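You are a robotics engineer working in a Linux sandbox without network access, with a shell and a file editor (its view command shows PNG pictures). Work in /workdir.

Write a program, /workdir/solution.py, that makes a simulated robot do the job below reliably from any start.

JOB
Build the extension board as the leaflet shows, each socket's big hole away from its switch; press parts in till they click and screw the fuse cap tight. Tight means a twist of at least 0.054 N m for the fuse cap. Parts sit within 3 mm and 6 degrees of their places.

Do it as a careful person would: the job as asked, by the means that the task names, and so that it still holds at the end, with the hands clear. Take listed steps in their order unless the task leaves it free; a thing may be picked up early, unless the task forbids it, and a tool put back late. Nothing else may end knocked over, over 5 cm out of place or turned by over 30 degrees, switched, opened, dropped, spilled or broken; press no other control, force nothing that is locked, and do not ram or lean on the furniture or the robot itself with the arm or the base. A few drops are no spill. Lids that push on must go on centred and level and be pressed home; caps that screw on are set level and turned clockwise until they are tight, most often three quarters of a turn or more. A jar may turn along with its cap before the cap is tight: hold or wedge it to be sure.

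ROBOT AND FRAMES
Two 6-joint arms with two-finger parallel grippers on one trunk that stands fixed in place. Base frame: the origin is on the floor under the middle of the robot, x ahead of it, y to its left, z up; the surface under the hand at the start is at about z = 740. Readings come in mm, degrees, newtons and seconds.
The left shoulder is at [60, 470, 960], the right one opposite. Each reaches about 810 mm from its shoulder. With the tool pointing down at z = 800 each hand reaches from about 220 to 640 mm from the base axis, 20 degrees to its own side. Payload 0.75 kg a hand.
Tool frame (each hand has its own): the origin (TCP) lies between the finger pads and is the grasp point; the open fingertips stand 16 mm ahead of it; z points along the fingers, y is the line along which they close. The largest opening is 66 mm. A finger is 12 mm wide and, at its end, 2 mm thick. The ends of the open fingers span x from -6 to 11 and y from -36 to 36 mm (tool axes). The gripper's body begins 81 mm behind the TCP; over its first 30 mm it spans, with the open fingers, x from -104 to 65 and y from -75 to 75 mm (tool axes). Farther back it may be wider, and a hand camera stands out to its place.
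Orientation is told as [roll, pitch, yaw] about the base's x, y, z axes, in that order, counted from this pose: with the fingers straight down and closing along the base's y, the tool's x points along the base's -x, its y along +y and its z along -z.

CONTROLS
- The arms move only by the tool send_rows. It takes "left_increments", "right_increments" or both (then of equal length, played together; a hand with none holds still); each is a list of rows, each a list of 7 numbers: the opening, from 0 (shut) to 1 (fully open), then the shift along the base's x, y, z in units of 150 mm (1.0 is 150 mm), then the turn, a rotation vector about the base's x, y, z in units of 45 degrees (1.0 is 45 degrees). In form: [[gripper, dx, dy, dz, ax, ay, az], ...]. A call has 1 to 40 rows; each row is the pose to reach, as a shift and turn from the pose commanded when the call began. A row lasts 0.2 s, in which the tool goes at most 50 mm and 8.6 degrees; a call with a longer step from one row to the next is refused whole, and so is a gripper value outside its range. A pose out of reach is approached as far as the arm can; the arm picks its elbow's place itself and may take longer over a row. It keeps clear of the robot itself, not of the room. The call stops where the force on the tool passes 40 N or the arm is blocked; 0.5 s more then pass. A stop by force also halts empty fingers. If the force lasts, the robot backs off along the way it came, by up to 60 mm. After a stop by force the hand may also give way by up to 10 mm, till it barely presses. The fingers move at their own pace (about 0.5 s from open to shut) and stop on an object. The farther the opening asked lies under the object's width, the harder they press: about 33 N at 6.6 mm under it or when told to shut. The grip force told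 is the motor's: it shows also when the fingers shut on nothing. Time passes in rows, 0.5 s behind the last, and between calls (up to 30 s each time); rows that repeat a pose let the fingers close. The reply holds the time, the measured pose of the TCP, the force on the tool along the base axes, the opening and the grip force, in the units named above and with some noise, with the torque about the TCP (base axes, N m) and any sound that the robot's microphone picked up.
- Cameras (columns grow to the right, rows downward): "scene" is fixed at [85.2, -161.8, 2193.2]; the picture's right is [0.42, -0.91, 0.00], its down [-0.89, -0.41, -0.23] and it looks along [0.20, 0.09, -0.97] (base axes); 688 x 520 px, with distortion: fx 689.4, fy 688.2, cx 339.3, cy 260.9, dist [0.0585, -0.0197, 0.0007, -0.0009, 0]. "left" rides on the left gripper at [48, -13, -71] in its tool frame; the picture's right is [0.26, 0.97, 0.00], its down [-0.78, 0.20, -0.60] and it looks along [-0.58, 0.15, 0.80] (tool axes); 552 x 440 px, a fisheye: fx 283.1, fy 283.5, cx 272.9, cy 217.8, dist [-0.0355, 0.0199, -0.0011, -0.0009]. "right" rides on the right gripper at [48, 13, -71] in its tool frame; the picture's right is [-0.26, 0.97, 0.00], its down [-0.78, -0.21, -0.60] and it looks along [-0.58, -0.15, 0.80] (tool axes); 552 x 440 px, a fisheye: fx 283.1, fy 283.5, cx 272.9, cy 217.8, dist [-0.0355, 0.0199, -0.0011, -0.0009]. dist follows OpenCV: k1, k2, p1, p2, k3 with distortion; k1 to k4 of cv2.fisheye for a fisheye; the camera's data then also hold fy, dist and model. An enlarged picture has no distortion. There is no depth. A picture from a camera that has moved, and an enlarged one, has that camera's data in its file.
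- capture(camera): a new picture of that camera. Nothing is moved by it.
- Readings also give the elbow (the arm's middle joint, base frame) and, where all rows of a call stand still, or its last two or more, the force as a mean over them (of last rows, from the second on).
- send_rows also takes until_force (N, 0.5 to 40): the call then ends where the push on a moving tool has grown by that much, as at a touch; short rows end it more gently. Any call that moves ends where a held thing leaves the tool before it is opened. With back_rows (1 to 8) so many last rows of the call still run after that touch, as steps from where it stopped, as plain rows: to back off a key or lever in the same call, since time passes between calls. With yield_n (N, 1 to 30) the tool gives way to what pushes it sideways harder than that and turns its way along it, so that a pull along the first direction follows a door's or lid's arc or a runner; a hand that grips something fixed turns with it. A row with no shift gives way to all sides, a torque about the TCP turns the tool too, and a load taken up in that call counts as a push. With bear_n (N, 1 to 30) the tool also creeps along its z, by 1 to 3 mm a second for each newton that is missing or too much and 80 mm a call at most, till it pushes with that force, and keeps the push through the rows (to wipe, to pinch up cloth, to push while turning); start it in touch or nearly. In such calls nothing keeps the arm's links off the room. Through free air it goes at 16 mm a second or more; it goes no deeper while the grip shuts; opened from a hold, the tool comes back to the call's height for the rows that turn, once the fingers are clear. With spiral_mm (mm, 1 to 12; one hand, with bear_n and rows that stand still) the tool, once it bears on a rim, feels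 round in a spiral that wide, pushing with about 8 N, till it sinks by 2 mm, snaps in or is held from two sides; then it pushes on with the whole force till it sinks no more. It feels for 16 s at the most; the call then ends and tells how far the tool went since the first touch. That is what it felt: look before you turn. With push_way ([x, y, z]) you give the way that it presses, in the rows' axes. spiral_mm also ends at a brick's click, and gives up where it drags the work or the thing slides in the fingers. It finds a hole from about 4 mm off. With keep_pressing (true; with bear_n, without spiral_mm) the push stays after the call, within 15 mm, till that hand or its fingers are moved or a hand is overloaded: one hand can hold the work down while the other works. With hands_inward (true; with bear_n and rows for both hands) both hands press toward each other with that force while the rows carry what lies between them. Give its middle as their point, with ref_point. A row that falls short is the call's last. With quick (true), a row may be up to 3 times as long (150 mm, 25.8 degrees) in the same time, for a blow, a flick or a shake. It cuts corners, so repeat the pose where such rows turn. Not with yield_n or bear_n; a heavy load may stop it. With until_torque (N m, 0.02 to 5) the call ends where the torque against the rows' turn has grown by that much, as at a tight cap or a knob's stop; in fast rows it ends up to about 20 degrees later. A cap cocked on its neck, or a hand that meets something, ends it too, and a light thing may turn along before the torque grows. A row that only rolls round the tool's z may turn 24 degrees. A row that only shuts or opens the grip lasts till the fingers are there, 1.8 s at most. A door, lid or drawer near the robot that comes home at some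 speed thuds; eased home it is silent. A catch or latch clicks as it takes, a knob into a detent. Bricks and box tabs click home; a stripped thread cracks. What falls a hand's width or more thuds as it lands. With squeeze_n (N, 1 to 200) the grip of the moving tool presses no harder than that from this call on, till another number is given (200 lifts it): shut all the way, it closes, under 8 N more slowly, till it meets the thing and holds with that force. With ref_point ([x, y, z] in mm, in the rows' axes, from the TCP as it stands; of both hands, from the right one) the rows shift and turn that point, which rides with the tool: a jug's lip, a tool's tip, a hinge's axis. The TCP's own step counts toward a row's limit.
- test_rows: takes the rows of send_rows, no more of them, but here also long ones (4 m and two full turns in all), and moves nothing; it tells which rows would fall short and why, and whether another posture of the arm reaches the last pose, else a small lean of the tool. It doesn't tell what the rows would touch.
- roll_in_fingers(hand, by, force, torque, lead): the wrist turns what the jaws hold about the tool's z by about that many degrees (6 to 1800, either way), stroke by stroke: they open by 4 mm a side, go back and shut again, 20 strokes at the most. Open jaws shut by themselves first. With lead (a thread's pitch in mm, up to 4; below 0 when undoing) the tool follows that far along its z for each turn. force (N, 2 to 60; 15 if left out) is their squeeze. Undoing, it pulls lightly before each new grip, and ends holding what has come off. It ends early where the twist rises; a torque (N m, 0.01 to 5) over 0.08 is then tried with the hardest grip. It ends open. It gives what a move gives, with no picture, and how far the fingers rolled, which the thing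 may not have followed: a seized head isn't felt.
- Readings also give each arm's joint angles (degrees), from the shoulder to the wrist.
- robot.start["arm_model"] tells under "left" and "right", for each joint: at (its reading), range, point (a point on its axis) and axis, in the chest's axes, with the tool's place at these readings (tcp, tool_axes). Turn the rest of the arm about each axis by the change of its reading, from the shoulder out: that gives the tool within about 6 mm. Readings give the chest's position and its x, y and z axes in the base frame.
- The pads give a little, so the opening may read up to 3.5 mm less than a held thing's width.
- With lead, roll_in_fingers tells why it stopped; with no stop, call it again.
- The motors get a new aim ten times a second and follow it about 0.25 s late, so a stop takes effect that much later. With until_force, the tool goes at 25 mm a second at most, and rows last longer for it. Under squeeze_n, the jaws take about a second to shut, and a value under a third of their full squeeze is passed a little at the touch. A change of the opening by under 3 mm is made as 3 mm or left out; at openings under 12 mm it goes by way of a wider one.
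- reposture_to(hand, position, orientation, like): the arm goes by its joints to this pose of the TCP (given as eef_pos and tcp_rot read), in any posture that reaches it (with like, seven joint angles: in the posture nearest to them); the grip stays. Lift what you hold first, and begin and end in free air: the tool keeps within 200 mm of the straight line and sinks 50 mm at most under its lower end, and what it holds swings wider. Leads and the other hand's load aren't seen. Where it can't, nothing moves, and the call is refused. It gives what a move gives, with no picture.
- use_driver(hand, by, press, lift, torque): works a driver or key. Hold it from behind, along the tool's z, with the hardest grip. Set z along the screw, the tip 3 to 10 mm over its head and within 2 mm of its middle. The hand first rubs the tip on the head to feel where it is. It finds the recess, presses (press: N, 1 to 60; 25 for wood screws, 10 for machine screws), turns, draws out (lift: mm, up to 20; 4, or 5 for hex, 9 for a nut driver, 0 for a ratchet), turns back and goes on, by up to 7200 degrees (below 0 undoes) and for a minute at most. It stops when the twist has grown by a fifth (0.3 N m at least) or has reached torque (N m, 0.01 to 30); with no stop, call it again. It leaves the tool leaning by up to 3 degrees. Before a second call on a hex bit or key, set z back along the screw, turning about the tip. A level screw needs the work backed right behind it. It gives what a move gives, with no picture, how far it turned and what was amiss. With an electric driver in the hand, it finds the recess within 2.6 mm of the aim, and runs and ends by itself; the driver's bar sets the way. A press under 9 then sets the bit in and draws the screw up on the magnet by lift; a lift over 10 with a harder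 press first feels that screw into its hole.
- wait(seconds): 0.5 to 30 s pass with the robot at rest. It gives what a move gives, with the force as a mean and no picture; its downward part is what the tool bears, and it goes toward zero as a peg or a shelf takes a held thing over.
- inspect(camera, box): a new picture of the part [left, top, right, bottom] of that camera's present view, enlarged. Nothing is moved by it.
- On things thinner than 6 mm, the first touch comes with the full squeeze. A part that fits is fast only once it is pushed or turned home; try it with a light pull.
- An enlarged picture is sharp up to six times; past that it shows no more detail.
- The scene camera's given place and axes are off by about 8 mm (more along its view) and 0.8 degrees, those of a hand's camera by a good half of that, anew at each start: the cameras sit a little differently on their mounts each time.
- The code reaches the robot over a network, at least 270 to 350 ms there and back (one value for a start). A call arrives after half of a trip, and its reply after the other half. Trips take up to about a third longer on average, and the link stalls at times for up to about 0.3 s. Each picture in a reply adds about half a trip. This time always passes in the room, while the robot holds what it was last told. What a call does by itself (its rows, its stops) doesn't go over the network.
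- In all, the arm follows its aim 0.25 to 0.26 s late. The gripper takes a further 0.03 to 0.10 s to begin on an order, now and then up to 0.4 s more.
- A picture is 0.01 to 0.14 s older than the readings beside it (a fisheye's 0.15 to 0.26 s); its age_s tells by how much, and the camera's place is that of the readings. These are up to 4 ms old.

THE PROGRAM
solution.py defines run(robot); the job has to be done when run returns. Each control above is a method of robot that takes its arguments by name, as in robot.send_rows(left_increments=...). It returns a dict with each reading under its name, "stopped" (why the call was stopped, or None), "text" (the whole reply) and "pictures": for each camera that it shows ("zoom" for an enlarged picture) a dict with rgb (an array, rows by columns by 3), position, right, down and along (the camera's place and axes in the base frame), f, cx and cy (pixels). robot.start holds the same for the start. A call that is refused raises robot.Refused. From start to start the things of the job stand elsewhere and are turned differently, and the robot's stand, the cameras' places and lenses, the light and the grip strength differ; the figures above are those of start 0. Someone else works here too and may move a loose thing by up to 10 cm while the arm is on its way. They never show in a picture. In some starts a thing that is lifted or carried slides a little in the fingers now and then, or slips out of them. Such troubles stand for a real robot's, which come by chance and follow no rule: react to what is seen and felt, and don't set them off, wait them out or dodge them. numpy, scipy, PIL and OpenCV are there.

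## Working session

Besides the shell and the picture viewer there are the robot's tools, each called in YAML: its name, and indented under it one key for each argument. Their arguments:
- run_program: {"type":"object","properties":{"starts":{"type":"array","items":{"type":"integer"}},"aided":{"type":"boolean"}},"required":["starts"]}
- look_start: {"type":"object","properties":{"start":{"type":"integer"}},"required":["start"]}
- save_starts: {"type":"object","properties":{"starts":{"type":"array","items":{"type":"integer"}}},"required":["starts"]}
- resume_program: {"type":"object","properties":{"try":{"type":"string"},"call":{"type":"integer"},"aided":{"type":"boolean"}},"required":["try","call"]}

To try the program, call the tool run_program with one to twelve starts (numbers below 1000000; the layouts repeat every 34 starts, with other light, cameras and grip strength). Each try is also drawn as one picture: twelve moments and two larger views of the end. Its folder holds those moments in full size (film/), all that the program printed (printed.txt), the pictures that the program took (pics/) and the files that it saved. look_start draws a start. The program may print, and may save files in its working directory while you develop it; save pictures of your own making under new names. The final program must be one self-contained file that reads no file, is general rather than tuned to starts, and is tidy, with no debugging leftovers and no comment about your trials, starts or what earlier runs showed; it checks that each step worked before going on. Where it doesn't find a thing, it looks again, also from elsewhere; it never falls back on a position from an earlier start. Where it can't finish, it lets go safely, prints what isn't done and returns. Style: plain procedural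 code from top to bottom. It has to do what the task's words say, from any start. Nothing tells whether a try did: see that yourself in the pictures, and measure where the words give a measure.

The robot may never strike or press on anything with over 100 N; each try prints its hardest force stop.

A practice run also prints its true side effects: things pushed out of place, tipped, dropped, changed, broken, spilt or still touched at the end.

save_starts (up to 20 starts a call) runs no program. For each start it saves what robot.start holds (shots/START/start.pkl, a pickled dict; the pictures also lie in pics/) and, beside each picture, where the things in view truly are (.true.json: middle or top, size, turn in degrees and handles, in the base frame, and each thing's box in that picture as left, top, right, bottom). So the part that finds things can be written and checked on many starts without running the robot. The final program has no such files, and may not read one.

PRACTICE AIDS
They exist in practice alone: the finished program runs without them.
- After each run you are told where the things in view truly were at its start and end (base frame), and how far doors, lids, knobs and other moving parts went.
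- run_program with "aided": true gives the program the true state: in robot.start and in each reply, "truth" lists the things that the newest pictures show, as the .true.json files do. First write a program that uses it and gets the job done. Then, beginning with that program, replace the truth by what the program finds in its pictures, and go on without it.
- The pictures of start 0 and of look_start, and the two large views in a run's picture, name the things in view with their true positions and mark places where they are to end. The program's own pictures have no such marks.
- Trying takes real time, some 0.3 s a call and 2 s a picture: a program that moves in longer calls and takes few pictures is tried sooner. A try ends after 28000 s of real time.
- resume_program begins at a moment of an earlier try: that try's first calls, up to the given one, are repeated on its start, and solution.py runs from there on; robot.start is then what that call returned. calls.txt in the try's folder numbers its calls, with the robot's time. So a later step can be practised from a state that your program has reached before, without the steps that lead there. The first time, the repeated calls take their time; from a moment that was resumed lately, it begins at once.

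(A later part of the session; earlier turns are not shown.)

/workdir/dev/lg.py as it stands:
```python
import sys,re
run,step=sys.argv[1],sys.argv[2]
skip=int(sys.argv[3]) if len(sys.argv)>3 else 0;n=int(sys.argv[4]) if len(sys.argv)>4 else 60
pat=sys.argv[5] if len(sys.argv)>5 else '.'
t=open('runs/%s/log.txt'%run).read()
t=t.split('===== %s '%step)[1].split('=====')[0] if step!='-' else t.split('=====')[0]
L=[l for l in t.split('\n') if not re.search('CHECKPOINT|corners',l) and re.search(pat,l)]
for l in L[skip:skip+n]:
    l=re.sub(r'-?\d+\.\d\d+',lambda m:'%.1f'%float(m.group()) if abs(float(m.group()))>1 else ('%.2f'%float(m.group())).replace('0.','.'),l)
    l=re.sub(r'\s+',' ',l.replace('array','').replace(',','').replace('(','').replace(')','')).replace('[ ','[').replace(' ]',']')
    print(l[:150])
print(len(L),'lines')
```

View /workdir/runs/079_start93/film.png

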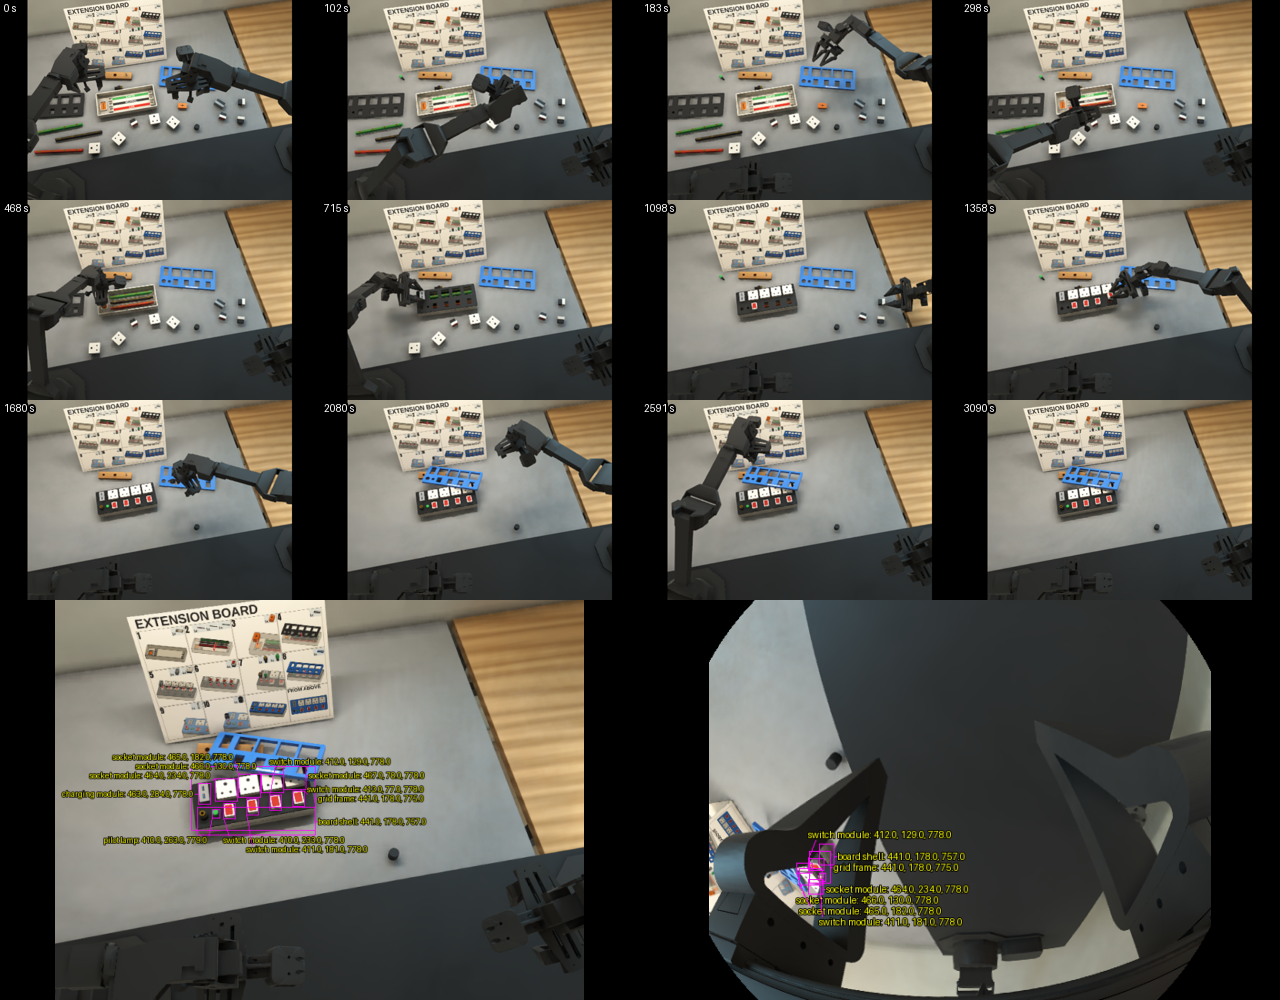

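```bash
cd /workdir; cat src/15_parts.py src/45_finding.py src/70_surveying.py
```

```text
# ---------------------------------------------------------------- the parts
# The board's frame has its origin under the middle of the shell, x along its length away from the
# surge guard and y toward the sockets. Each part's frame has its origin under its middle.

COLUMNS = (-56, -4, 48, 100)
RAIL_PLACES = {"live rail": (-27, "red"), "neutral rail": (0, "dark"), "earth rail": (27, "green")}
SHELL_WALL = prism(rectangle(268, 112, radius=4.8), 0, 34, "ivory", [rectangle(260.3, 104.3)])


def shell_faces():
    faces = SHELL_WALL + prism(rectangle(260.8, 104.8), 0.5, 6, "floor")
    for y, colour in RAIL_PLACES.values():
        faces += patch(rectangle(168, 12, 20, y), 6, colour)
        for end in (1, -1):
            faces += prism(rectangle(3, 18.5, 20 + end * 102, y), 6, 13, "clip")
            for side in (1, -1):
                faces += prism(rectangle(14, 2.8, 20 + end * 93.7, y + side * 8), 6, 13, "clip")
    faces += prism(rectangle(30.7, 46.5, -108), 6, 11.6, "clip", [rectangle(25, 41, -108)])
    return faces + patch(rectangle(22, 36, -108), 6, "orange")


def rail_faces(colour):
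    faces = prism(rectangle(200, 12), 0, 3.5, colour) + prism(rectangle(196, 7.7), 3.5, 15.3, colour)
    faces += patch(rectangle(188, 2.2), 15.3, "brass")
    for k in range(4):
        faces += prism(rectangle(9, 5.4, (k - 1.5) * 52), 15.3, 16, "brass")
    return faces


def plate_holes(socket, switch, charger, holder, lamp):
    holes = [rectangle(*charger, -106, 24), circle(holder, -113, -30), circle(lamp, -86, -30)]
    for x in COLUMNS:
        holes += [rectangle(*socket, x, 24), rectangle(*switch, x, -30)]
    return holes


def module_faces(body, head, colour):
    """The edges are slightly rounded, so the boxes are drawn a trifle smaller than they are."""
    return (prism(rectangle(*np.subtract(body, 0.4)), 0.1, 16, "dark")
            + prism(rectangle(*np.subtract(head, 0.2), radius=1.1), 16, 27.9, colour))


def charger_faces():
    faces = module_faces((18, 40), (22, 45), "grey")
    for y in (9.5, -9.5):
        faces += patch(rectangle(7, 13.6, 0, y), 27.9, "white") + patch(rectangle(5.4, 12, 0, y), 28, "black")
    return faces


def cap_faces():
    """Its chamfer makes one surface with its side: of the two edges, only that of the top shows well."""
    faces = lathe([(22.3, 0, "dark"), (22.3, 22.3, "dark"), (20.4, 23.3, "dark")])
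    return faces[:3] + [(rings, colour, False) for rings, colour, _ in faces[3:]]


FUSE_IN_BLOCK = at(55, 0, 4)


def block_faces():
    return prism(rectangle(159.8, 35.8, radius=1.5), 0, 16, "wood",
                 [circle(11.4, -55), circle(15.2, 0), circle(8.3, 55)])


# Sections of a finger in the tool's frame: z, its span in x, and its span outward from the pad.
FINGER = np.array([(16, -2.2, 7.8, 0, 1.7), (-14, -13.4, 13.5, 3.1, 15.6), (-35, -30, 26, 4, 25),
                   (-80, -33, 28, 4, 30)])


def finger_faces(opening):
    """The two fingers in the tool's frame, a little larger than they are."""
    faces = []
    for side in (1, -1):
        rings = []
        for z, x0, x1, y0, y1 in FINGER + (1, -1.2, 1.2, -0.8, 1):
            low, high = sorted((side * (opening / 2 + y0), side * (opening / 2 + y1)))
            rings.append(np.array([(x1, high, z), (x0, high, z), (x0, low, z), (x1, low, z)]))
        faces += [([rings[0]], "black", True)]
        for end, root in zip(rings, rings[1:]):
            faces += walls(root, end, "black")
    return faces


FACES = {
    "shell": shell_faces(),
    **{name: rail_faces(colour) for name, (_, colour) in RAIL_PLACES.items()},
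    "surge guard": prism(rectangle(23.8, 39.8, radius=1.2), 0.1, 15.9, "orange"),
    "frame": prism(rectangle(268, 112, radius=4.5), 5, 11, "dark",
                   plate_holes((37, 41), (19, 26), (19, 41), 15, 11)),
    "charger": charger_faces(),
    "socket": module_faces((36, 40), (44, 45), "white") + patch(circle(8.3, 0, 11.7), 27.9, "black")
    + patch(circle(5.9, 9.5, -10.5), 27.9, "black") + patch(circle(5.9, -9.5, -10.5), 27.9, "black"),
    "switch": module_faces((18, 25), (22, 30), "white") + prism(rectangle(15.8, 23.8), 27.9, 28.9, "rocker"),
    "holder": lathe([(11.6, 0, "dark"), (14, 1.2, "dark"), (14, 16, "dark"), (19.6, 16, "dark"), (19.6, 28, "dark"),
                     (12.1, 28, "dark"), (12.1, 36, "brass")]) + patch(circle(7), 36, "black"),
    "lamp": lathe([(8.2, 0, "dark"), (10, 1, "dark"), (10, 16, "dark"), (14, 16, "green"), (14, 28.4, "green"),
                   (11.1, 30, "green")]),
    "cover": prism(rectangle(268, 112, radius=4.8), 0, 10, "blue",
                   plate_holes((45.4, 46.4), (23.4, 31.4), (23.4, 46.4), 21, 15)),
    "fuse": lathe([(4.8, 0, "steel"), (6, 0.6, "steel"), (6, 7, "steel"), (5.8, 7.1, "white"), (5.8, 24.9, "white"),
                   (6, 25, "steel"), (6, 31.4, "steel"), (4.8, 32, "steel")]),
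    "cap": cap_faces(),
    "block": block_faces(),
}
MODELS = {name: solid(faces) for name, faces in FACES.items()}


# ---------------------------------------------------------------- finding things on the table

COUNTS = {kind: 4 if kind in ("socket", "switch") else 1 for kind in MODELS}
LEAFLET_WIDTH = 430
STANDING = ("loose", "seated")
ROUND = ("holder", "lamp", "fuse", "cap")
PLATES = ("frame", "cover")
LONG = (*RAIL_PLACES, *PLATES)
# How each kind can rest: (tilt, turn about its own axis before the tilt), the usual way first.
RESTS = {kind: [(0, 0)] for kind in MODELS} | {kind: [(0, 0), (100.3, 90), (180, 0)] for kind in RAIL_PLACES} | {
    "switch": [(82.9, 0), (0, 0), (81.1, 90), (180, 0)],
    "charger": [(82.9, 0), (0, 0), (81.1, 90), (180, 0)],
    "socket": [(0, 0), (180, 0), (76, 0), (76, 180), (81.1, 90), (81.1, -90)],
    "surge guard": [(0, 0), (90, 0), (90, 90)],
    "holder": [(90, 0), (0, 0)],
    "lamp": [(90, 0), (0, 0), (180, 0)],
    "fuse": [(90, 0)],
    "cap": [(0, 0), (90, 0), (180, 0)]}


def bounds(kind):
    points = MODELS[kind]["points"]
    return points.min(0), points.max(0)


def middle(kind):
    return np.mean(bounds(kind), 0)


def body_points(kind, spacing):
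    """Points all through the box that holds a part."""
    lines = (np.linspace(a, b, int((b - a) / spacing) + 2) for a, b in zip(*bounds(kind)))
    return np.array(list(itertools.product(*lines)))


def resting(kind, rest):
    """The pose of a part that rests on z = 0, with its middle over the origin."""
    R = ry(rest[0]) @ rz(rest[1])
    lowest = 0 if kind == "frame" else (MODELS[kind]["points"] @ R[2]).min()
    return pose(R, (*-(R @ middle(kind))[:2], -lowest))


def centre_of(thing):
    return apply(thing["pose"], middle(thing["kind"]))


def tint(rgb):
    """How colours differ from the bare table's, in brightness and in hue."""
    return (np.sqrt(rgb / COLOURS["table"]) - 1).astype(np.float32) @ OPPONENT


def sharpened(contrast):
    """Weakens what has soft edges, as shadows have."""
    return contrast - 0.7 * cv2.GaussianBlur(contrast, (0, 0), 3, borderType=cv2.BORDER_CONSTANT)


def table_spot(view, pixel):
    eye = view["pose"][:3, 3]
    return eye[:2] - (pixel - view["centre"])[..., ::-1] * (eye[2] - TABLE) / view["f"]


def table_top(view):
    """The corners of the rectangle that holds the largest plain stretch in a top view."""
    plain = np.uint8((np.linalg.norm(view["contrast"], axis=2) < 0.1) & view["covered"])
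    labels = cv2.connectedComponents(cv2.erode(plain, np.ones((9, 9))))[1]
    largest = np.uint8(labels == np.bincount(labels[labels > 0]).argmax())
    return level(table_spot(view, cv2.boxPoints(cv2.minAreaRect(cv2.findNonZero(largest)))), TABLE)


def add_contrast(view, top=None):
    """Takes the light and the table's own colour out of a top view, and marks the table's top in it."""
    size = view["rgb"].shape[1::-1]
    small = cv2.resize(view["smooth"], None, fx=1 / 6, fy=1 / 6, interpolation=cv2.INTER_AREA) + 1
    covered = cv2.resize(view["covered"] * 1.0, small.shape[1::-1], interpolation=cv2.INTER_AREA) > 0.99
    table = np.median(small[covered], 0) if covered.any() else COLOURS["table"]
    covered &= np.linalg.norm(tint(small / table * COLOURS["table"])[..., 1:], axis=2) < 0.1
    for tolerance in (0.3, 0.15, 0.1, 0.07):
        bare = (covered & (np.linalg.norm(tint(small / table * COLOURS["table"]), axis=2) < tolerance))[..., None]
        table = ((cv2.GaussianBlur(small * bare, (0, 0), 8) + 1e-3 * table)
                 / (cv2.GaussianBlur(np.float32(bare), (0, 0), 8)[..., None] + 1e-3))
    view["contrast"] = tint(view["smooth"] / cv2.resize(table, size) * COLOURS["table"]) * view["covered"][..., None]
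    view["top"] = table_top(view) if top is None else top
    outline = np.rint(project(view, view["top"])[0]).astype(np.int32)
    view["on table"] = cv2.fillConvexPoly(np.zeros(size[::-1], np.uint8), outline, 1)
    return view


def template(view, model, T, border):
    """A part's expected contrast, the pixels that count (it and a border), and their window."""
    pixels = project(view, apply(T, model["points"]))[0]
    window = (*(pixels.min(0) - border - 1).astype(int), *(pixels.max(0) + border + 2).astype(int))
    _, faces, colours, _, _ = draw(view, [(model, T)], window)
    mask = cv2.dilate(np.float32(faces > 0), cv2.getStructuringElement(cv2.MORPH_ELLIPSE, (2 * border + 1,) * 2))
    return cv2.GaussianBlur(tint(colours)[faces], (0, 0), 0.8) * mask[..., None], mask, window


def crop(image, window):
    x0, y0, x1, y1 = window
    return cv2.warpAffine(image, np.float32([[1, 0, -x0], [0, 1, -y0]]), (int(x1 - x0), int(y1 - y0)),
                          flags=cv2.INTER_NEAREST)


def likeness(view, model, T):
    """1 where the view shows just this part in this pose, 0 where it shows bare table."""
    expected, mask, window = template(view, model, T, 3)
    seen = crop(view["contrast"], window) * mask[..., None]
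    expected *= np.maximum(crop(np.float32(view["covered"]), window), 0.5)[..., None]
    return 2 * np.sum(seen * expected) / (np.sum(seen ** 2) + np.sum(expected ** 2))


def candidates(view, model, rest, yaws):
    """Poses at which templates of a part in this resting pose match the view, the best first."""
    size = np.ptp(model["points"], axis=0)
    scale = 4 if size[1] > 100 else 3 if size[0] > 100 else 2
    contrast = sharpened(cv2.resize(view["contrast"], None, fx=1 / scale, fy=1 / scale, interpolation=cv2.INTER_AREA))
    coarse = {"f": view["f"] / scale, "centre": (view["centre"] + 0.5) / scale - 0.5, "pose": view["pose"]}
    energy = (contrast ** 2).sum(2)
    allowed = cv2.resize(view["on table"], energy.shape[::-1], interpolation=cv2.INTER_NEAREST)
    cell = int(coarse["f"] * min(8 / size[2], 0.5))
    found = []
    for v in range(0, energy.shape[0], cell):
        for u in range(0, energy.shape[1], cell):
            shape = np.array(energy[v:v + cell, u:u + cell].shape[::-1])
            if (energy * allowed)[max(v - 8, 0):v + cell + 8, max(u - 8, 0):u + cell + 8].max() < 0.05:
                continue
            spot = table_spot(coarse, (u, v) + shape // 2)
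            scores = []
            for yaw in yaws:
                expected, mask, window = template(coarse, model, at(*spot, TABLE, yaw) @ rest, 2)
                expected = sharpened(expected) * mask[..., None]
                window = window + np.r_[-(shape // 2), shape - 1 - shape // 2]
                cross = cv2.matchTemplate(crop(contrast, window), expected, cv2.TM_CCORR)
                power = cv2.matchTemplate(crop(energy, window), mask, cv2.TM_CCORR)
                scores.append(2 * cross / (power + np.sum(expected ** 2)))
            best = np.max(scores, 0) * allowed[v:v + cell, u:u + cell]
            for row, column in np.argwhere((best > 0.3) & (best == cv2.dilate(best, np.ones((9, 9))))):
                spot = table_spot(coarse, np.array([u + column, v + row]))
                yaw = yaws[np.argmax([score[row, column] for score in scores])]
                found.append((best[row, column], at(*spot, TABLE, yaw) @ rest))
    return [T for _, T in sorted(found, key=lambda match: -match[0])]


def lookalikes(kind, T):
    """This pose and those that look much like it."""
    if kind == "socket":
        return list(T @ pose(rz(np.arange(0, 360, 45))))
    if kind == "block":
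        return list(T @ pose(rz([0, 180])))
    if kind in ("charger", "switch") and abs(T[2, 2]) < 0.7:
        pivot = pose(p=apply(T, (0, 0, 8 if kind == "charger" else 22)))
        return [T, pivot @ pose(rz(180)) @ inv(pivot) @ T]
    return [T]


def matches(view, kind, model, rest, count):
    """The best few places of a part in a view, fitted to the edges there: (merit, pose) for each."""
    size = np.ptp(model["points"], axis=0)
    yaws = np.arange(0, 180 if kind in (*RAIL_PLACES, "surge guard") and rest[0] % 180 == 0 else 360,
                     360 if kind in ROUND and rest[0] % 180 == 0 else 15 if size[0] < 100 else 3 if size[1] < 20 else 6)
    tried = []
    for T in candidates(view, model, resting(kind, rest), yaws):
        if len(tried) < count and all(norm((T - other)[:3, 3]) > size[0] / 5 + 4 for other in tried):
            tried.append(T)
    fits = [refine(view, model, T, T, spread((5, 5, 2), (1, 1, 8)), reaches=(6, 3, 2))
            for rough in tried for T in lookalikes(kind, rough)]
    if size[0] > 100:
        fits += [locate(view, model, T, spread((3, 3, 1), (0.6, 0.6, 2)), reaches=(3, 2)) for T in tried]
    return [((likeness(view, model, fit["pose"]) + fit["score"]) / 2, fit["pose"]) for fit in fits if fit]


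def settled(kind, T, eye):
    """The nearest pose in which a part rests on the table, along the line of sight."""
    rest = min((resting(kind, rest) for rest in RESTS[kind]), key=lambda rest: rest_error(kind, rest, T))
    centre, height = apply(T, middle(kind)), TABLE + apply(rest, middle(kind))[2]
    centre = eye + (centre - eye) * (height - eye[2]) / (centre[2] - eye[2])
    if kind in ROUND:
        yaw = heading(T[:3, 2]) if abs(rest[2, 2]) < 0.5 else 0
    else:
        yaw = heading((T[:3, :3] @ rest[:3, :3].T)[:, 0])
    return at(*centre[:2], TABLE, yaw) @ rest


def rest_error(kind, rest, T):
    return abs(rest[2, 2] - T[2, 2]) if kind in ROUND else norm(rest[2, :3] - T[2, :3])


def cover_up(view, outline):
    """Blanks what is explained already, so that no other part is found in it."""
    hull = cv2.convexHull(np.rint(outline).astype(np.int32))
    cv2.fillConvexPoly(view["contrast"], hull, (0, 0, 0))
    cv2.polylines(view["contrast"], [hull], True, (0, 0, 0), 3)


def silhouette(view, thing):
    return project(view, apply(thing["pose"], MODELS[thing["kind"]]["points"]))[0]


def find_leaflet(view):
    """The middle of the leaflet's foot, with x pointing behind it: the nearest long edge with light behind."""
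    light = cv2.blur(view["contrast"][..., 0], (5, 1))
    edge = np.float32(np.roll(light, 2, 0) - np.roll(light, -2, 0) > 0.06)
    lines = []
    for yaw in np.arange(-20, 20, 0.5):
        x, y = np.mgrid[540:820, -500:800]
        spots = apply(at(0, 0, TABLE, yaw), np.stack([x, y, 0 * x], -1))
        cover = cv2.blur(cv2.remap(edge, project(view, spots)[0].astype(np.float32), None, cv2.INTER_NEAREST),
                         (LEAFLET_WIDTH, 1), borderType=cv2.BORDER_CONSTANT)
        lines += [(cover[k].max(), at(0, 0, TABLE, yaw) @ at(x[k, 0], y[0, cover[k].argmax()], 0))
                  for k in np.argsort(-cover.max(1))[:12]]
    best = max(cover for cover, _ in lines)
    if best < 0.5:
        raise Setback("the leaflet isn't to be seen")
    return min((foot for cover, foot in lines if cover > 0.92 * best), key=lambda foot: foot[0, 3])


def fence_off(world, view):
    """Nothing is looked for at the robot's stand or the wall, nor on or behind the leaflet, which shows all parts."""
    side = LEAFLET_WIDTH / 2 + 6
    leaflet = apply(world["leaflet"], [(x, y, z) for x, z in ((0, 0), (400, 0), (70, 140)) for y in (-side, side)])
    wall = box_corners((0, world["wall"] - 25, TABLE), (1000, world["wall"] + 500, TABLE))
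    for outline in (leaflet, wall, box_corners((0, -700, TABLE), (195, 900, TABLE))):
        cv2.fillConvexPoly(view["on table"], cv2.convexHull(np.rint(project(view, outline)[0]).astype(np.int32)), 0)


def find_things(view, wanted, rests=1):
    """Finds up to so many of each kind, in so many ways of resting. Large kinds could hide small ones."""
    found = []
    for kinds in (["shell"], ["cover", "frame", "block"], [*RAIL_PLACES, "socket"],
                  ["surge guard", "switch", "holder", "charger", "lamp", "cap"], ["fuse"]):
        ranked = [(merit, T, kind, likeness(view, MODELS[kind], T))
                  for kind in kinds if wanted.get(kind) for rest in RESTS[kind][:rests]
                  for merit, T in matches(view, kind, MODELS[kind], rest, wanted[kind] + 11 + 60 // len(wanted) ** 2)]
        for merit, T, kind, whole in sorted(ranked, key=lambda match: -match[0]):
            lacking = sum(thing["kind"] == kind for thing in found) < wanted[kind]
            if lacking and merit > (0.55 if kind == "shell" else 0.6) and likeness(view, MODELS[kind], T) > whole - 0.1:
                found.append({"kind": kind, "pose": settled(kind, T, view["pose"][:3, 3]), "state": "loose",
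                              "doubted": merit < 0.8, "merit": merit})
                cover_up(view, silhouette(view, found[-1]))
    return found


# ---------------------------------------------------------------- the map of the table
# A thing is loose, held, seated in the board, dropped, or gone from where the map had it.

WALL = 530
SEARCH_SPOTS = [(x, y, TABLE) for x in (310, 530) for y in (-340, -120, 100, 320, 520)]


def board_model(world, but=None):
    """The board as it is built so far. What lies under the frame is too dim to be of use."""
    seated = [thing for thing in world["things"] if thing["state"] == "seated" and thing is not but]
    faces = FACES["shell"]
    if any(thing["kind"] == "frame" for thing in seated):
        faces = SHELL_WALL + patch(rectangle(260, 104), 20, "shade")
        seated = [thing for thing in seated if thing["place"][2, 3] > 20]
    return solid(faces + [face for thing in seated for face in placed(FACES[thing["kind"]], thing["place"])])


def move_board(world, T):
    world["board"]["pose"] = T
    for thing in world["things"]:
        if thing["state"] == "seated":
            thing["pose"] = T @ thing["place"]


def things_of(world, kind, states=("loose",)):
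    return [thing for thing in world["things"] if thing["kind"] == kind and thing["state"] in states]


def missing(world):
    """How many of each kind the map lacks. The fuse is looked for only once it has left its block."""
    counts = {**COUNTS, "fuse": min(len(things_of(world, "fuse", ("dropped", "gone"))), 1)}
    counts = {kind: count - len(things_of(world, kind, (*STANDING, "held"))) for kind, count in counts.items()}
    return {kind: count for kind, count in counts.items() if count > 0}


def scene_view(world):
    return add_contrast(top_view(scene_tiles(world), WORK_LOW, WORK_HIGH), world.get("top"))


def survey(world, view):
    """Makes the first map."""
    world["things"] = find_things(view, {"shell": 1, "cover": 1, "frame": 1, "block": 1})
    if not things_of(world, "shell"):
        raise Setback("the board's shell isn't to be seen")
    world["board"], world["leaflet"], world["top"] = world["things"][0], find_leaflet(view), view["top"]
    world["home"], world["wall"] = world["board"]["pose"], world["board"]["pose"][1, 3] + WALL
    fence_off(world, view)
    world["things"] += find_things(view, missing(world))
    points = np.vstack([surroundings(thing["kind"], thing["pose"], 0)[:, :2] for thing in world["things"]])
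    outline = cv2.convexHull(np.rint(points - MAP_LOW)[:, ::-1].astype(np.int32))
    world["table"] = cv2.fillConvexPoly(np.zeros(MAP_SIZE, np.uint8), outline, 1) > 0
    world["room"] = room_heights(world)


def find_board(world, view):
    """Finds the board anew, wherever it has got to."""
    model, T = board_model(world), world["board"]["pose"]
    fit = locate(view, model, T, spread((3, 3, 0.5), (0.2, 0.2, 1.5)), reaches=(3, 2))
    if not fit or fit["score"] < 0.55:
        merit, T = max(matches(view, "shell", model, (0, 0), 3), key=lambda match: match[0], default=(0, T))
        trace("board anew", merit, twist_to(world["board"]["pose"], T))
        if merit > 0.55:
            move_board(world, settled("shell", T, view["pose"][:3, 3]))


def is_there(world, thing):
    """True if a close look from above shows the thing. The map then has it as it is seen."""
    outline = surroundings(thing["kind"], thing["pose"], 0)
    arm = bring_camera(world, outline, 160 + np.ptp(outline, axis=0).max() / 3)
    seen = arm and look_at(world, arm, thing)
    if seen is not None:
        thing.update(pose=seen, doubted=False, proven=thing["state"] == "gone", state="loose")
    return seen is not None


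def add_from(world, view):
    """Looks for what the map lacks in a view."""
    fence_off(world, view)
    for thing in world["things"]:
        if thing["state"] in STANDING:
            cover_up(view, silhouette(view, thing))
    for _ in range(4):
        found = find_things(view, missing(world), None)
        if not found:
            return
        trace("found", missing(world), [(t["kind"], t["pose"][:2, 3].round(), round(t["merit"], 2)) for t in found], picture=view)
        world["things"] += [thing for thing in found if is_there(world, thing)]


def look_down(world, spot):
    """Looks for what the map lacks on the table round a spot, with a hand's camera."""
    spot = np.array(spot, float)
    arm = bring_camera(world, spot + frame_points(-110, 110, -110, 110, 0, 40), 300)
    if arm is None:
        return
    picture = hand_picture(world, arm, frame_points(*(spot[[0, 0, 1, 1]] + (-180, 180, -180, 180)), TABLE, 40))
    hidden = draw(picture, [fingers(arm)], (0, 0, *picture["rgb"].shape[1::-1]))[1] > 0
    picture["rgb"] = picture["rgb"] * ~hidden[..., None]
    view = top_view([picture], spot[:2] - 180, spot[:2] + 180)
    view["covered"] &= cv2.erode(view["rgb"].max(2), np.ones((7, 7))) > 0
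    add_from(world, add_contrast(view, world["top"]))


def laid_on(heights, kind, T):
    """The pose in which a part comes to lie on a map of heights if it sinks from T and tilts a little."""
    centre = pose(p=apply(T, middle(kind)))
    points = apply(T, body_points(kind, 7))
    ground = heights[tuple(np.clip(points[:, :2] - MAP_LOW, 0, MAP_SIZE - 1).astype(int).T)]
    rise_of_points = np.c_[np.ones(len(points)), points[:, :2] - centre[:2, 3]]
    height, slope_x, slope_y = linprog((1, 0, 0), -rise_of_points, points[:, 2] - ground,
                                       bounds=[(None, None), (-0.3, 0.3), (-0.3, 0.3)]).x
    return centre @ pose(rot(np.array([slope_y, -slope_x, 0]) / DEG), UP * height) @ inv(centre) @ T


def borne(heights, kind, fits):
    """The fits in which a part neither sinks into this map of heights nor floats above it."""
    fits = list(filter(None, fits))
    poses = np.reshape([fit["pose"] for fit in fits], (-1, 4, 4))
    sunk = clearances([cv2.erode(heights, np.ones((11, 11)))], poses, MODELS[kind]["points"])[0] < -5
    floating = clearances([heights], poses, body_points(kind, 4))[0] > 8
    return list(itertools.compress(fits, ~sunk & ~floating))


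def search_round(world, thing):
    """Looks closely for a part that has fallen, in the ways in which it could lie on or against others."""
    kind, spot = thing["kind"], np.r_[centre_of(thing)[:2], TABLE]
    model, reach = MODELS[kind], 60 + np.ptp(surroundings(kind, thing["pose"], 0)[:, :2], axis=0).max() / 2
    region = spot + frame_points(-reach, reach, -reach, reach, 30, 30)
    arm = bring_camera(world, region, 130 + reach)
    if arm is None:
        return
    picture, heights = hand_picture(world, arm, region), relief(world)[0]
    others, swing = [fingers(arm), *neighbours(world, thing, 400)], (3, 3, 5) if kind in LONG else (10, 10, 18)

    def fitted(guess):
        covariance = about(guess, apply(guess, middle(kind)), (10, 10, 5), swing)
        return locate(picture, model, guess, covariance, [fingers(arm)], good=0)

    yaws = range(-24, 25, 12) if kind in PLATES else range(0, 180, 15) if kind in LONG else range(0, 360, 45)
    guesses = [at(*spot + (x, y, 0), heading(thing["pose"][:3, 0]) + yaw) @ resting(kind, rest)
               for rest in RESTS[kind][:3] for yaw in yaws for x, y in itertools.product(range(-60, 61, 24), repeat=2)]
    fits = [fitted(thing["pose"])] + [fitted(laid_on(heights, kind, guess)) for guess in guesses]
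    fits = sifted(picture, model, [fit for fit in fits if fit and fit["score"] > 0.4], others)
    fits += sifted(picture, model, [fitted(laid_on(heights, kind, fit["pose"])) for fit in fits[:30]], others)
    fits = sorted(borne(heights, kind, fits), key=lambda fit: -fit["merit"] * min(len(fit["matched"]) / 300, 1))
    trace("round", kind, [round(fit["score"], 2) for fit in fits[:8]], picture=picture, fits=fits[:1])
    for fit in fits[:2]:
        found = {"kind": kind, "pose": fit["pose"], "state": "loose", "propped": True}
        if is_there(world, found):
            return world["things"].append(found)


def remap(world):
    """Brings the map up to date: with the scene camera, then with the hands' cameras."""
    park(world)
    view = scene_view(world)
    find_board(world, view)
    world["things"] = [thing for thing in world["things"] if thing["state"] != "loose" or not thing.get("block")]
    for thing in world["things"]:
        if thing["state"] == "gone" or thing["state"] == "loose" and thing is not world["board"] and (
                thing["doubted"] or likeness(view, MODELS[thing["kind"]], thing["pose"]) < 0.6):
            if not is_there(world, thing):
                thing["state"] = "gone"
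    add_from(world, view)
    for thing in [thing for thing in world["things"] if thing["state"] in ("dropped", "gone")]:
        if thing["kind"] in missing(world):
            look_down(world, (*centre_of(thing)[:2], TABLE))
        if thing["kind"] in missing(world) and (thing["state"] == "dropped" or thing.get("propped")):
            search_round(world, thing)
    for spot in SEARCH_SPOTS:
        if missing(world):
            look_down(world, spot)
    for thing in [thing for thing in world["things"] if thing["state"] == "gone" and not thing.get("propped")]:
        if thing["kind"] in missing(world):
            search_round(world, thing)
    world["things"] = [thing for thing in world["things"]
                       if thing["state"] in (*STANDING, "held") or thing["kind"] in missing(world).keys() - {"fuse"}]
    if not things_of(world, "fuse", (*STANDING, "held")):
        world["things"] += [{"kind": "fuse", "pose": block["pose"] @ FUSE_IN_BLOCK, "state": "loose", "block": block}
                            for block in things_of(world, "block")]
```

```bash
cd /workdir; python3 dev/lg.py 079_start93 16 0 50; echo; python3 dev/lg.py 079_start102 3 0 40; echo;  python3 dev/lg.py 079_start101 17 0 90
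```

```text
cover 
[747] plan cover right False 3.5 56.8 66 [502.0 -123.1 740.] [321.9 -16.4 740.] tilts [0 0] 
[754] look cover 0.8 [.71 -2.8 .56 -.23 -.01 -.43] #191
[758] at grasp [-.54 0.1 .08 .12 .05 -0.2] [-0.7 -0.6 2.1] 
[759] shut 56.1 56.8 [-.54 0.1 -.12 .12 .05 -0.1] [-3.7 -4. 5.2] 
[761] in hand cover [.64 .95 .88] [-.94 -.12 -.38 -.47 .23 -.15] #192
[766] in hand cover [.96 .91 .85] [-.94 -.12 -.38 -.47 .23 -.15] #193
[768] put down [-1.8 1.5 .85 .24 0.1 -.32] [-1.8 -3. 7.1] 
[771] plan cover left True 0.0 56.8 66 [321.9 -16.4 740.] [434.4 179.0 790.9] tilts [0 0] 
[777] look cover .84 [-.53 3.5 .23 0. .19 -.21] #194
[780] at grasp [-.74 1.5 -.99 .07 -.11 -.13] [0.2 0.5 1.] 
[781] shut 56.1 56.8 [-.66 1.7 -1.4 .01 .18 .06] [-2.2 2.8 4.7] 
[783] in hand cover [.91 .89 .81] [-0. 0. -0. -0. 0. -0.] #195
[783] aside [40 80 70] 2.7 
[784] ROBOT send_rows heard: thud | stopped in row 10 left hand: the held thing left the tool; the commanded pose is now the measured one
Setback: the cover has slipped out of the fingers.
[796] look block .59 [2.5 -.26 .13 -.38 .06 .13] #196
[802] round cover [.28] #197
[805] look cover None None #198
Setback: no cover is to be found.
[849] look block .61 [.01 0. 0.3 -.02 -.11 .06] #199
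[855] round cover [.45] #200
[858] look cover None None #201
Setback: no cover is to be found.
[902] look block .61 [-.09 .44 -.17 .04 -.03 .02] #202
[908] round cover [.43 .31] #203
[912] look cover None None #204
[915] look cover None None #205
Setback: no cover is to be found.
[959] look block 0.6 [.25 -0.1 .15 .03 -.06 -.02] #206
[965] round cover [] #207
Setback: no cover is to be found.
[1009] look block .61 [-.27 -.02 -.31 -.07 .07 .14] #208
[1015] round cover [.35] #209
[1018] look cover .17 [10.4 -4.4 -5.3 -.19 .25 -.25] #210
Setback: no cover is to be found.
[1062] look block .62 [-0.1 -.31 .24 -.11 .14 -.15] #211
[1068] round cover [] #212
Setback: no cover is to be found.
[1112] look block .61 [-.03 .31 -.29 .17 -.15 -.01] #213
[1118] round cover [.33] #214
[1121] look cover None None #215
Setback: no cover is to be found.
Not done: cover fuse cap.
44 lines

surge guard 
[185] plan surge guard right False 3.9 40 50 [239.7 -235.1 739.9] [258.0 40.8 739.9] tilts [15 15] 
[188] look surge guard .85 [1.3 .06 .25 -.34 -.34 .29] #48
[191] at grasp [-.51 -.45 .06 -.21 .05 .02] [-0.3 -0.5 2.] 
[192] shut 38.8 40 [-.21 -.05 -.13 -.09 -0. 0.1] [-1.4 -1.9 4.9] 
[194] in hand surge guard [.88 .93 .86] [.29 -.13 .19 -.25 1.2 .05] #49
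[196] in hand surge guard [.95 .92 0.9] [.29 -.13 .19 -.25 1.2 .05] #50
[198] put down [-2.4 -.87 -.14 -.22 .31 .47] [-3.3 -7.5 6.5] 
[201] plan surge guard left True 0.0 40 50 [258.0 40.8 739.9] [441.8 146.2 746.2] tilts [0 0] 
[204] look surge guard .97 [-1.0 .84 -.16 .14 .51 .62] #51
[207] at grasp [-.69 -.97 .65 -.15 .17 -.15] [1.1 -2.2 2.3] 
[208] shut 38.8 40 [-.79 -.67 .36 -.15 .17 -.16] [2.3 -3.1 7.3] 
[210] in hand surge guard [.58 .97 .88] [-.27 -.59 .43 .07 -.29 -.05] #52
[212] in hand surge guard [.14 .21 .37] [-11.3 -1.2 -1.3 0.2 -17.6 -.29] #53
[212] board .81 [-1.1 -0.2 -.37 -.09 -.04 .03] #54
[213] ROBOT send_rows stopped in row 1 left hand: the held thing left the tool; the commanded pose is now the measured one
Setback: the surge guard has slipped out of the fingers.
[231] round surge guard [.87 .86 .87 .87 .95 .95 .97 .98] #55
[234] look surge guard .77 [-.05 -.06 -.14 .32 -2.0 -.25] #56
[234] plan surge guard left False 8.9 40 50 [442.4 140.6 756.6] [502.7 336.3 739.9] tilts [12 55] 
[237] look surge guard .82 [2.4 .45 2.0 -26.0 -0.5 -6.7] #57
Setback: no hand can get at the surge guard.
[249] look surge guard 0.8 [-1.6 1.4 1.1 -5.5 6.4 -.13] #58
Setback: no hand can get at the surge guard.
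[260] look surge guard .85 [.33 -.05 -.37 -.37 -4.2 -.28] #59
Setback: no hand can get at the surge guard.
[271] look surge guard .81 [.49 .04 .67 .25 -2.3 -.07] #60
Setback: no hand can get at the surge guard.
[282] look surge guard .86 [-.58 -.44 -.25 -2.7 2.1 -.24] #61
Setback: no hand can get at the surge guard.
[293] look surge guard .77 [-.23 .47 -0.8 2.5 3.1 .19] #62
Setback: no hand can get at the surge guard.
[304] look surge guard .77 [-.06 .12 -.08 -.35 -0.8 -.04] #63
Setback: no hand can get at the surge guard.
Not done: surge guard frame charger socket socket socket socket switch switch switch switch holder lamp cover fuse cap.
35 lines

fuse 
[962] plan fuse right True 5.9 6 16 [570.3 -119.9 744.] [422.2 105.0 789.0] tilts [30 30] 
[965] look block 0.8 [-1.9 -0.1 .14 -.06 -.21 .02] #252
[967] at grasp [-1.9 -1.7 -1.3 -.37 .22 0.1] [-2.8 -2.3 1.8] 
[968] shut 4.3 6 [-1.6 -1.7 -1.5 -.37 .22 0.2] [-6.1 -5.3 3.4] 
[970] in hand fuse [0.6 .89 .81] [.01 1.1 .09 -0.6 -.38 .23] #253
[972] in hand fuse [.88 .84 .79] [.01 1.1 .09 -0.6 -.38 .23] #254
[972] board .89 [-.44 -.49 -.37 0.1 -.01 .15] #255
[974] in hand fuse [.91 0.8 .77] [.01 1.1 .09 -0.6 -.38 .23] #256
[974] board .83 [-.12 .02 .13 -.13 .04 -.16] #257
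[979] above [-0. -1.] [1.2 -2.5 -1.6 24.2 .33 -.06] 
[982] dipped [2.8 .56 .51 23.8 -0.2 -.48] [-1. -1.5 3.4] 
[983] stage [3.0 1.2 .49 23.7 -.37 -.34] [-2. -3.3 4.] 
[984] stage [5.8 2.3 -1.1 11.5 -.63 -.19] [-1.7 -3.2 0.9] 
[986] in hand fuse [.63 .59 .63] [.01 1.1 .09 -0.6 -.38 .23] #258
[986] board .83 [-.32 .02 -.15 -.07 .07 0.1] #259
[986] in? 26.6 [3.8 -5.6 25.9 11.5 -.94 -.28] 
[991] lifted [.89 .22] #260
[993] in hand fuse [.66 .71 .28] [-4.9 .27 -1.7 -.23 -1.6 .04] #261
[993] board .87 [.87 .01 -.37 -.02 -.06 -.08] #262
[995] in hand fuse [.38 .81 .71] [.66 1.4 -.24 -1.2 .11 .61] #263
[995] board .85 [-.55 -0.4 -.05 .13 -.06 -0.] #264
[998] above [-0. -1.] [-.88 .38 -3.4 23.6 .18 .22] 
[1001] dipped [-0.4 1.4 1.4 23.6 -.22 .29] [-1.1 -2.2 1.4] 
[1002] stage [.22 1.7 1.4 23.7 -.23 .33] [-2.1 -0.9 2.6] 
[1003] stage [.92 2.5 .61 11.7 -.55 .42] [-6.9 -9. 0.1] 
[1004] stage [7.8 4.1 -.01 -.34 -0.9 -.41] [-0.8 -1.8 2.6] 
[1006] in hand fuse [.87 .81 .76] [.66 1.4 -.24 -1.2 .11 .61] #265
[1006] board .88 [.41 .38 .66 -0.1 .11 .05] #266
[1006] in? 22.2 [5.2 -7.8 22.1 -.54 -1.2 -.38] 
[1011] lifted [.88 .11] #267
[1013] in hand fuse [.62 .64 .63] [-4.9 .49 -1.6 -0.4 -1.9 .16] #268
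[1013] board .89 [-.29 -.14 -.06 .02 -.01 -.07] #269
[1015] in hand fuse [0.4 .76 .77] [2.4 2.1 -4.2 -2.1 -1.5 .93] #270
[1015] board .82 [-.08 .13 .12 .03 -.09 .01] #271
[1017] above [-0. -1.] [-.74 -.34 -1.4 23.6 .19 .04] 
[1020] dipped [.04 1.6 -.57 23.9 -.36 -.12] [-6.3 -8. 5.9] 
[1021] stage [1.6 3.2 .78 24.0 -.75 -.34] [-1.8 -3.2 4.8] 
[1022] ROBOT send_rows stopped in row 4 right hand: the held thing left the tool; the commanded pose is now the measured one
Setback: the fuse has slipped out of the fingers.
[1033] found {'fuse': 1} ['fuse' [210. 388.] .67] #272
[1035] look fuse .81 [.16 -1.1 0.4 .06 0.1 -7.2] #273
[1035] plan fuse left False 2.5 6 26 [204.7 393.1 743.4] [330.1 154.7 743.4] tilts [25 25] 
[1037] look fuse .84 [.21 .07 .34 -.03 -0. -.57] #274
[1040] at grasp [1.9 .64 .23 .29 -.48 -.14] [-2.6 1. 3.5] 
[1041] shut 4.6 6 [1.9 .45 .12 .03 -0.4 -.26] [-3.7 0.2 6.8] 
[1043] in hand fuse [.48 .86 .77] [1.4 -.15 .47 .04 .09 -.09] #275
[1045] in hand fuse [.84 .91 .85] [1.6 -.12 .28 .04 .43 -.08] #276
[1047] put down [-2.1 -1.3 .33 .27 .29 -.21] [-4.9 4.9 12.9] 
[1050] plan fuse left True 20.7 6 16 [330.1 154.7 743.4] [421.7 104.5 788.9] tilts [35 55] 
[1052] look fuse 0.9 [-3.6 -2.2 .47 -.23 0.2 -.37] #277
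[1055] at grasp [1.1 -.94 -.37 -.21 .02 -.19] [-4.9 7.2 2.9] 
[1056] shut 4.6 6 [1.6 -1.4 -.36 -.11 .01 -.18] [-4.2 6.1 3.4] 
[1058] in hand fuse [.85 .89 .83] [.38 -.76 0.3 .35 .82 .34] #278
[1060] in hand fuse [.71 0.8 .76] [.02 -.23 -.09 .19 .22 -.16] #279
[1060] board .94 [0.2 .15 .17 -.01 .13 .08] #280
[1062] in hand fuse [.88 .83 .79] [.02 -.23 -.09 .19 .22 -.16] #281
[1062] board .82 [-.21 .02 .11 -.05 .06 -.09] #282
[1063] above [1. 0.] [-.17 -.28 -2.1 .06 24.2 -.34] 
[1066] dipped [-.41 .04 2.0 .14 24.0 .16] [0.6 -0.7 2.2] 
[1067] stage [-.81 .06 3.4 0.2 24.1 .31] [0.3 1.5 2.1] 
[1068] stage [.69 .02 4.4 .02 12.1 .36] [-5.9 3.8 2.] 
[1069] stage [1.5 -.46 5.6 .15 .19 .03] [-6.9 3. 2.4] 
[1070] stage [1.0 -.06 13.1 .31 .27 .04] [-4.6 1.7 2.5] 
[1072] in hand fuse [0.7 .73 .71] [-.34 .07 -.69 -0.2 -1.2 -.44] #283
[1072] board .92 [.22 .18 .15 .11 .18 -.13] #284
[1072] in? 5.8 [.41 -.02 5.7 .13 2.0 0.] 
[1072] TRIES fuse 1 
[1075] board .92 [0.3 .03 .17 -.02 -.08 .03] #285
[1075] seat fuse [0. .75] [[-7. 11.9 19.7 27.2 -3.2 2.2]] #286
Setback: the fuse lies outside its place.
[1086] look fuse 0.1 [-13.9 1.5 -3.2 16.7 17.7 -.61] #287
[1090] round fuse [.79 .79 .82 .93 .81 .88 .83 0.8] #288
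[1092] look fuse .32 [11.5 -9.9 -.56 10.6 -6.2 .06] #289
[1094] look fuse None None #290
[1120] plan fuse right True 5.9 6 16 [568.5 -120.0 744.2] [422.2 104.9 789.5] tilts [30 30] 
[1123] look block .83 [0.5 -1.6 .01 .17 .05 -.28] #291
[1125] at grasp [-2.1 -2.9 -4.9 -.52 .69 .13] [-7.1 -3.3 2.6] 
[1126] shut 0.0 6 [-.73 -2.3 -4.4 -.27 .44 -.06] [-1.9 -0.7 1.4] 
Setback: the fingers haven't shut on the fuse.
[1142] round fuse [.73 .45 .43 .43 .42 .42 .49 .45] #292
[1144] look fuse None None #293
[1146] look fuse .37 [-0.3 -1.1 2.0 7.4 -2.7 -.86] #294
[1171] plan fuse right True 5.9 6 16 [568.7 -121.6 744.0] [422.2 104.9 789.5] tilts [30 30] 
[1175] look block .83 [-.79 .36 -.16 -.24 -.31 -.05] #295
[1179] at grasp [.58 .13 2.8 .04 -.22 0.] [-1.7 -0.5 2.5] 
[1180] shut 0.0 6 [1.1 -.14 1.9 .19 -.36 -.19] [1.7 1. 1.5] 
Setback: the fingers haven't shut on the fuse.
[1196] round fuse [.69 .65 .41 .41 .48 .62 .48 .56] #296
[1198] look fuse None None #297
121 lines
```

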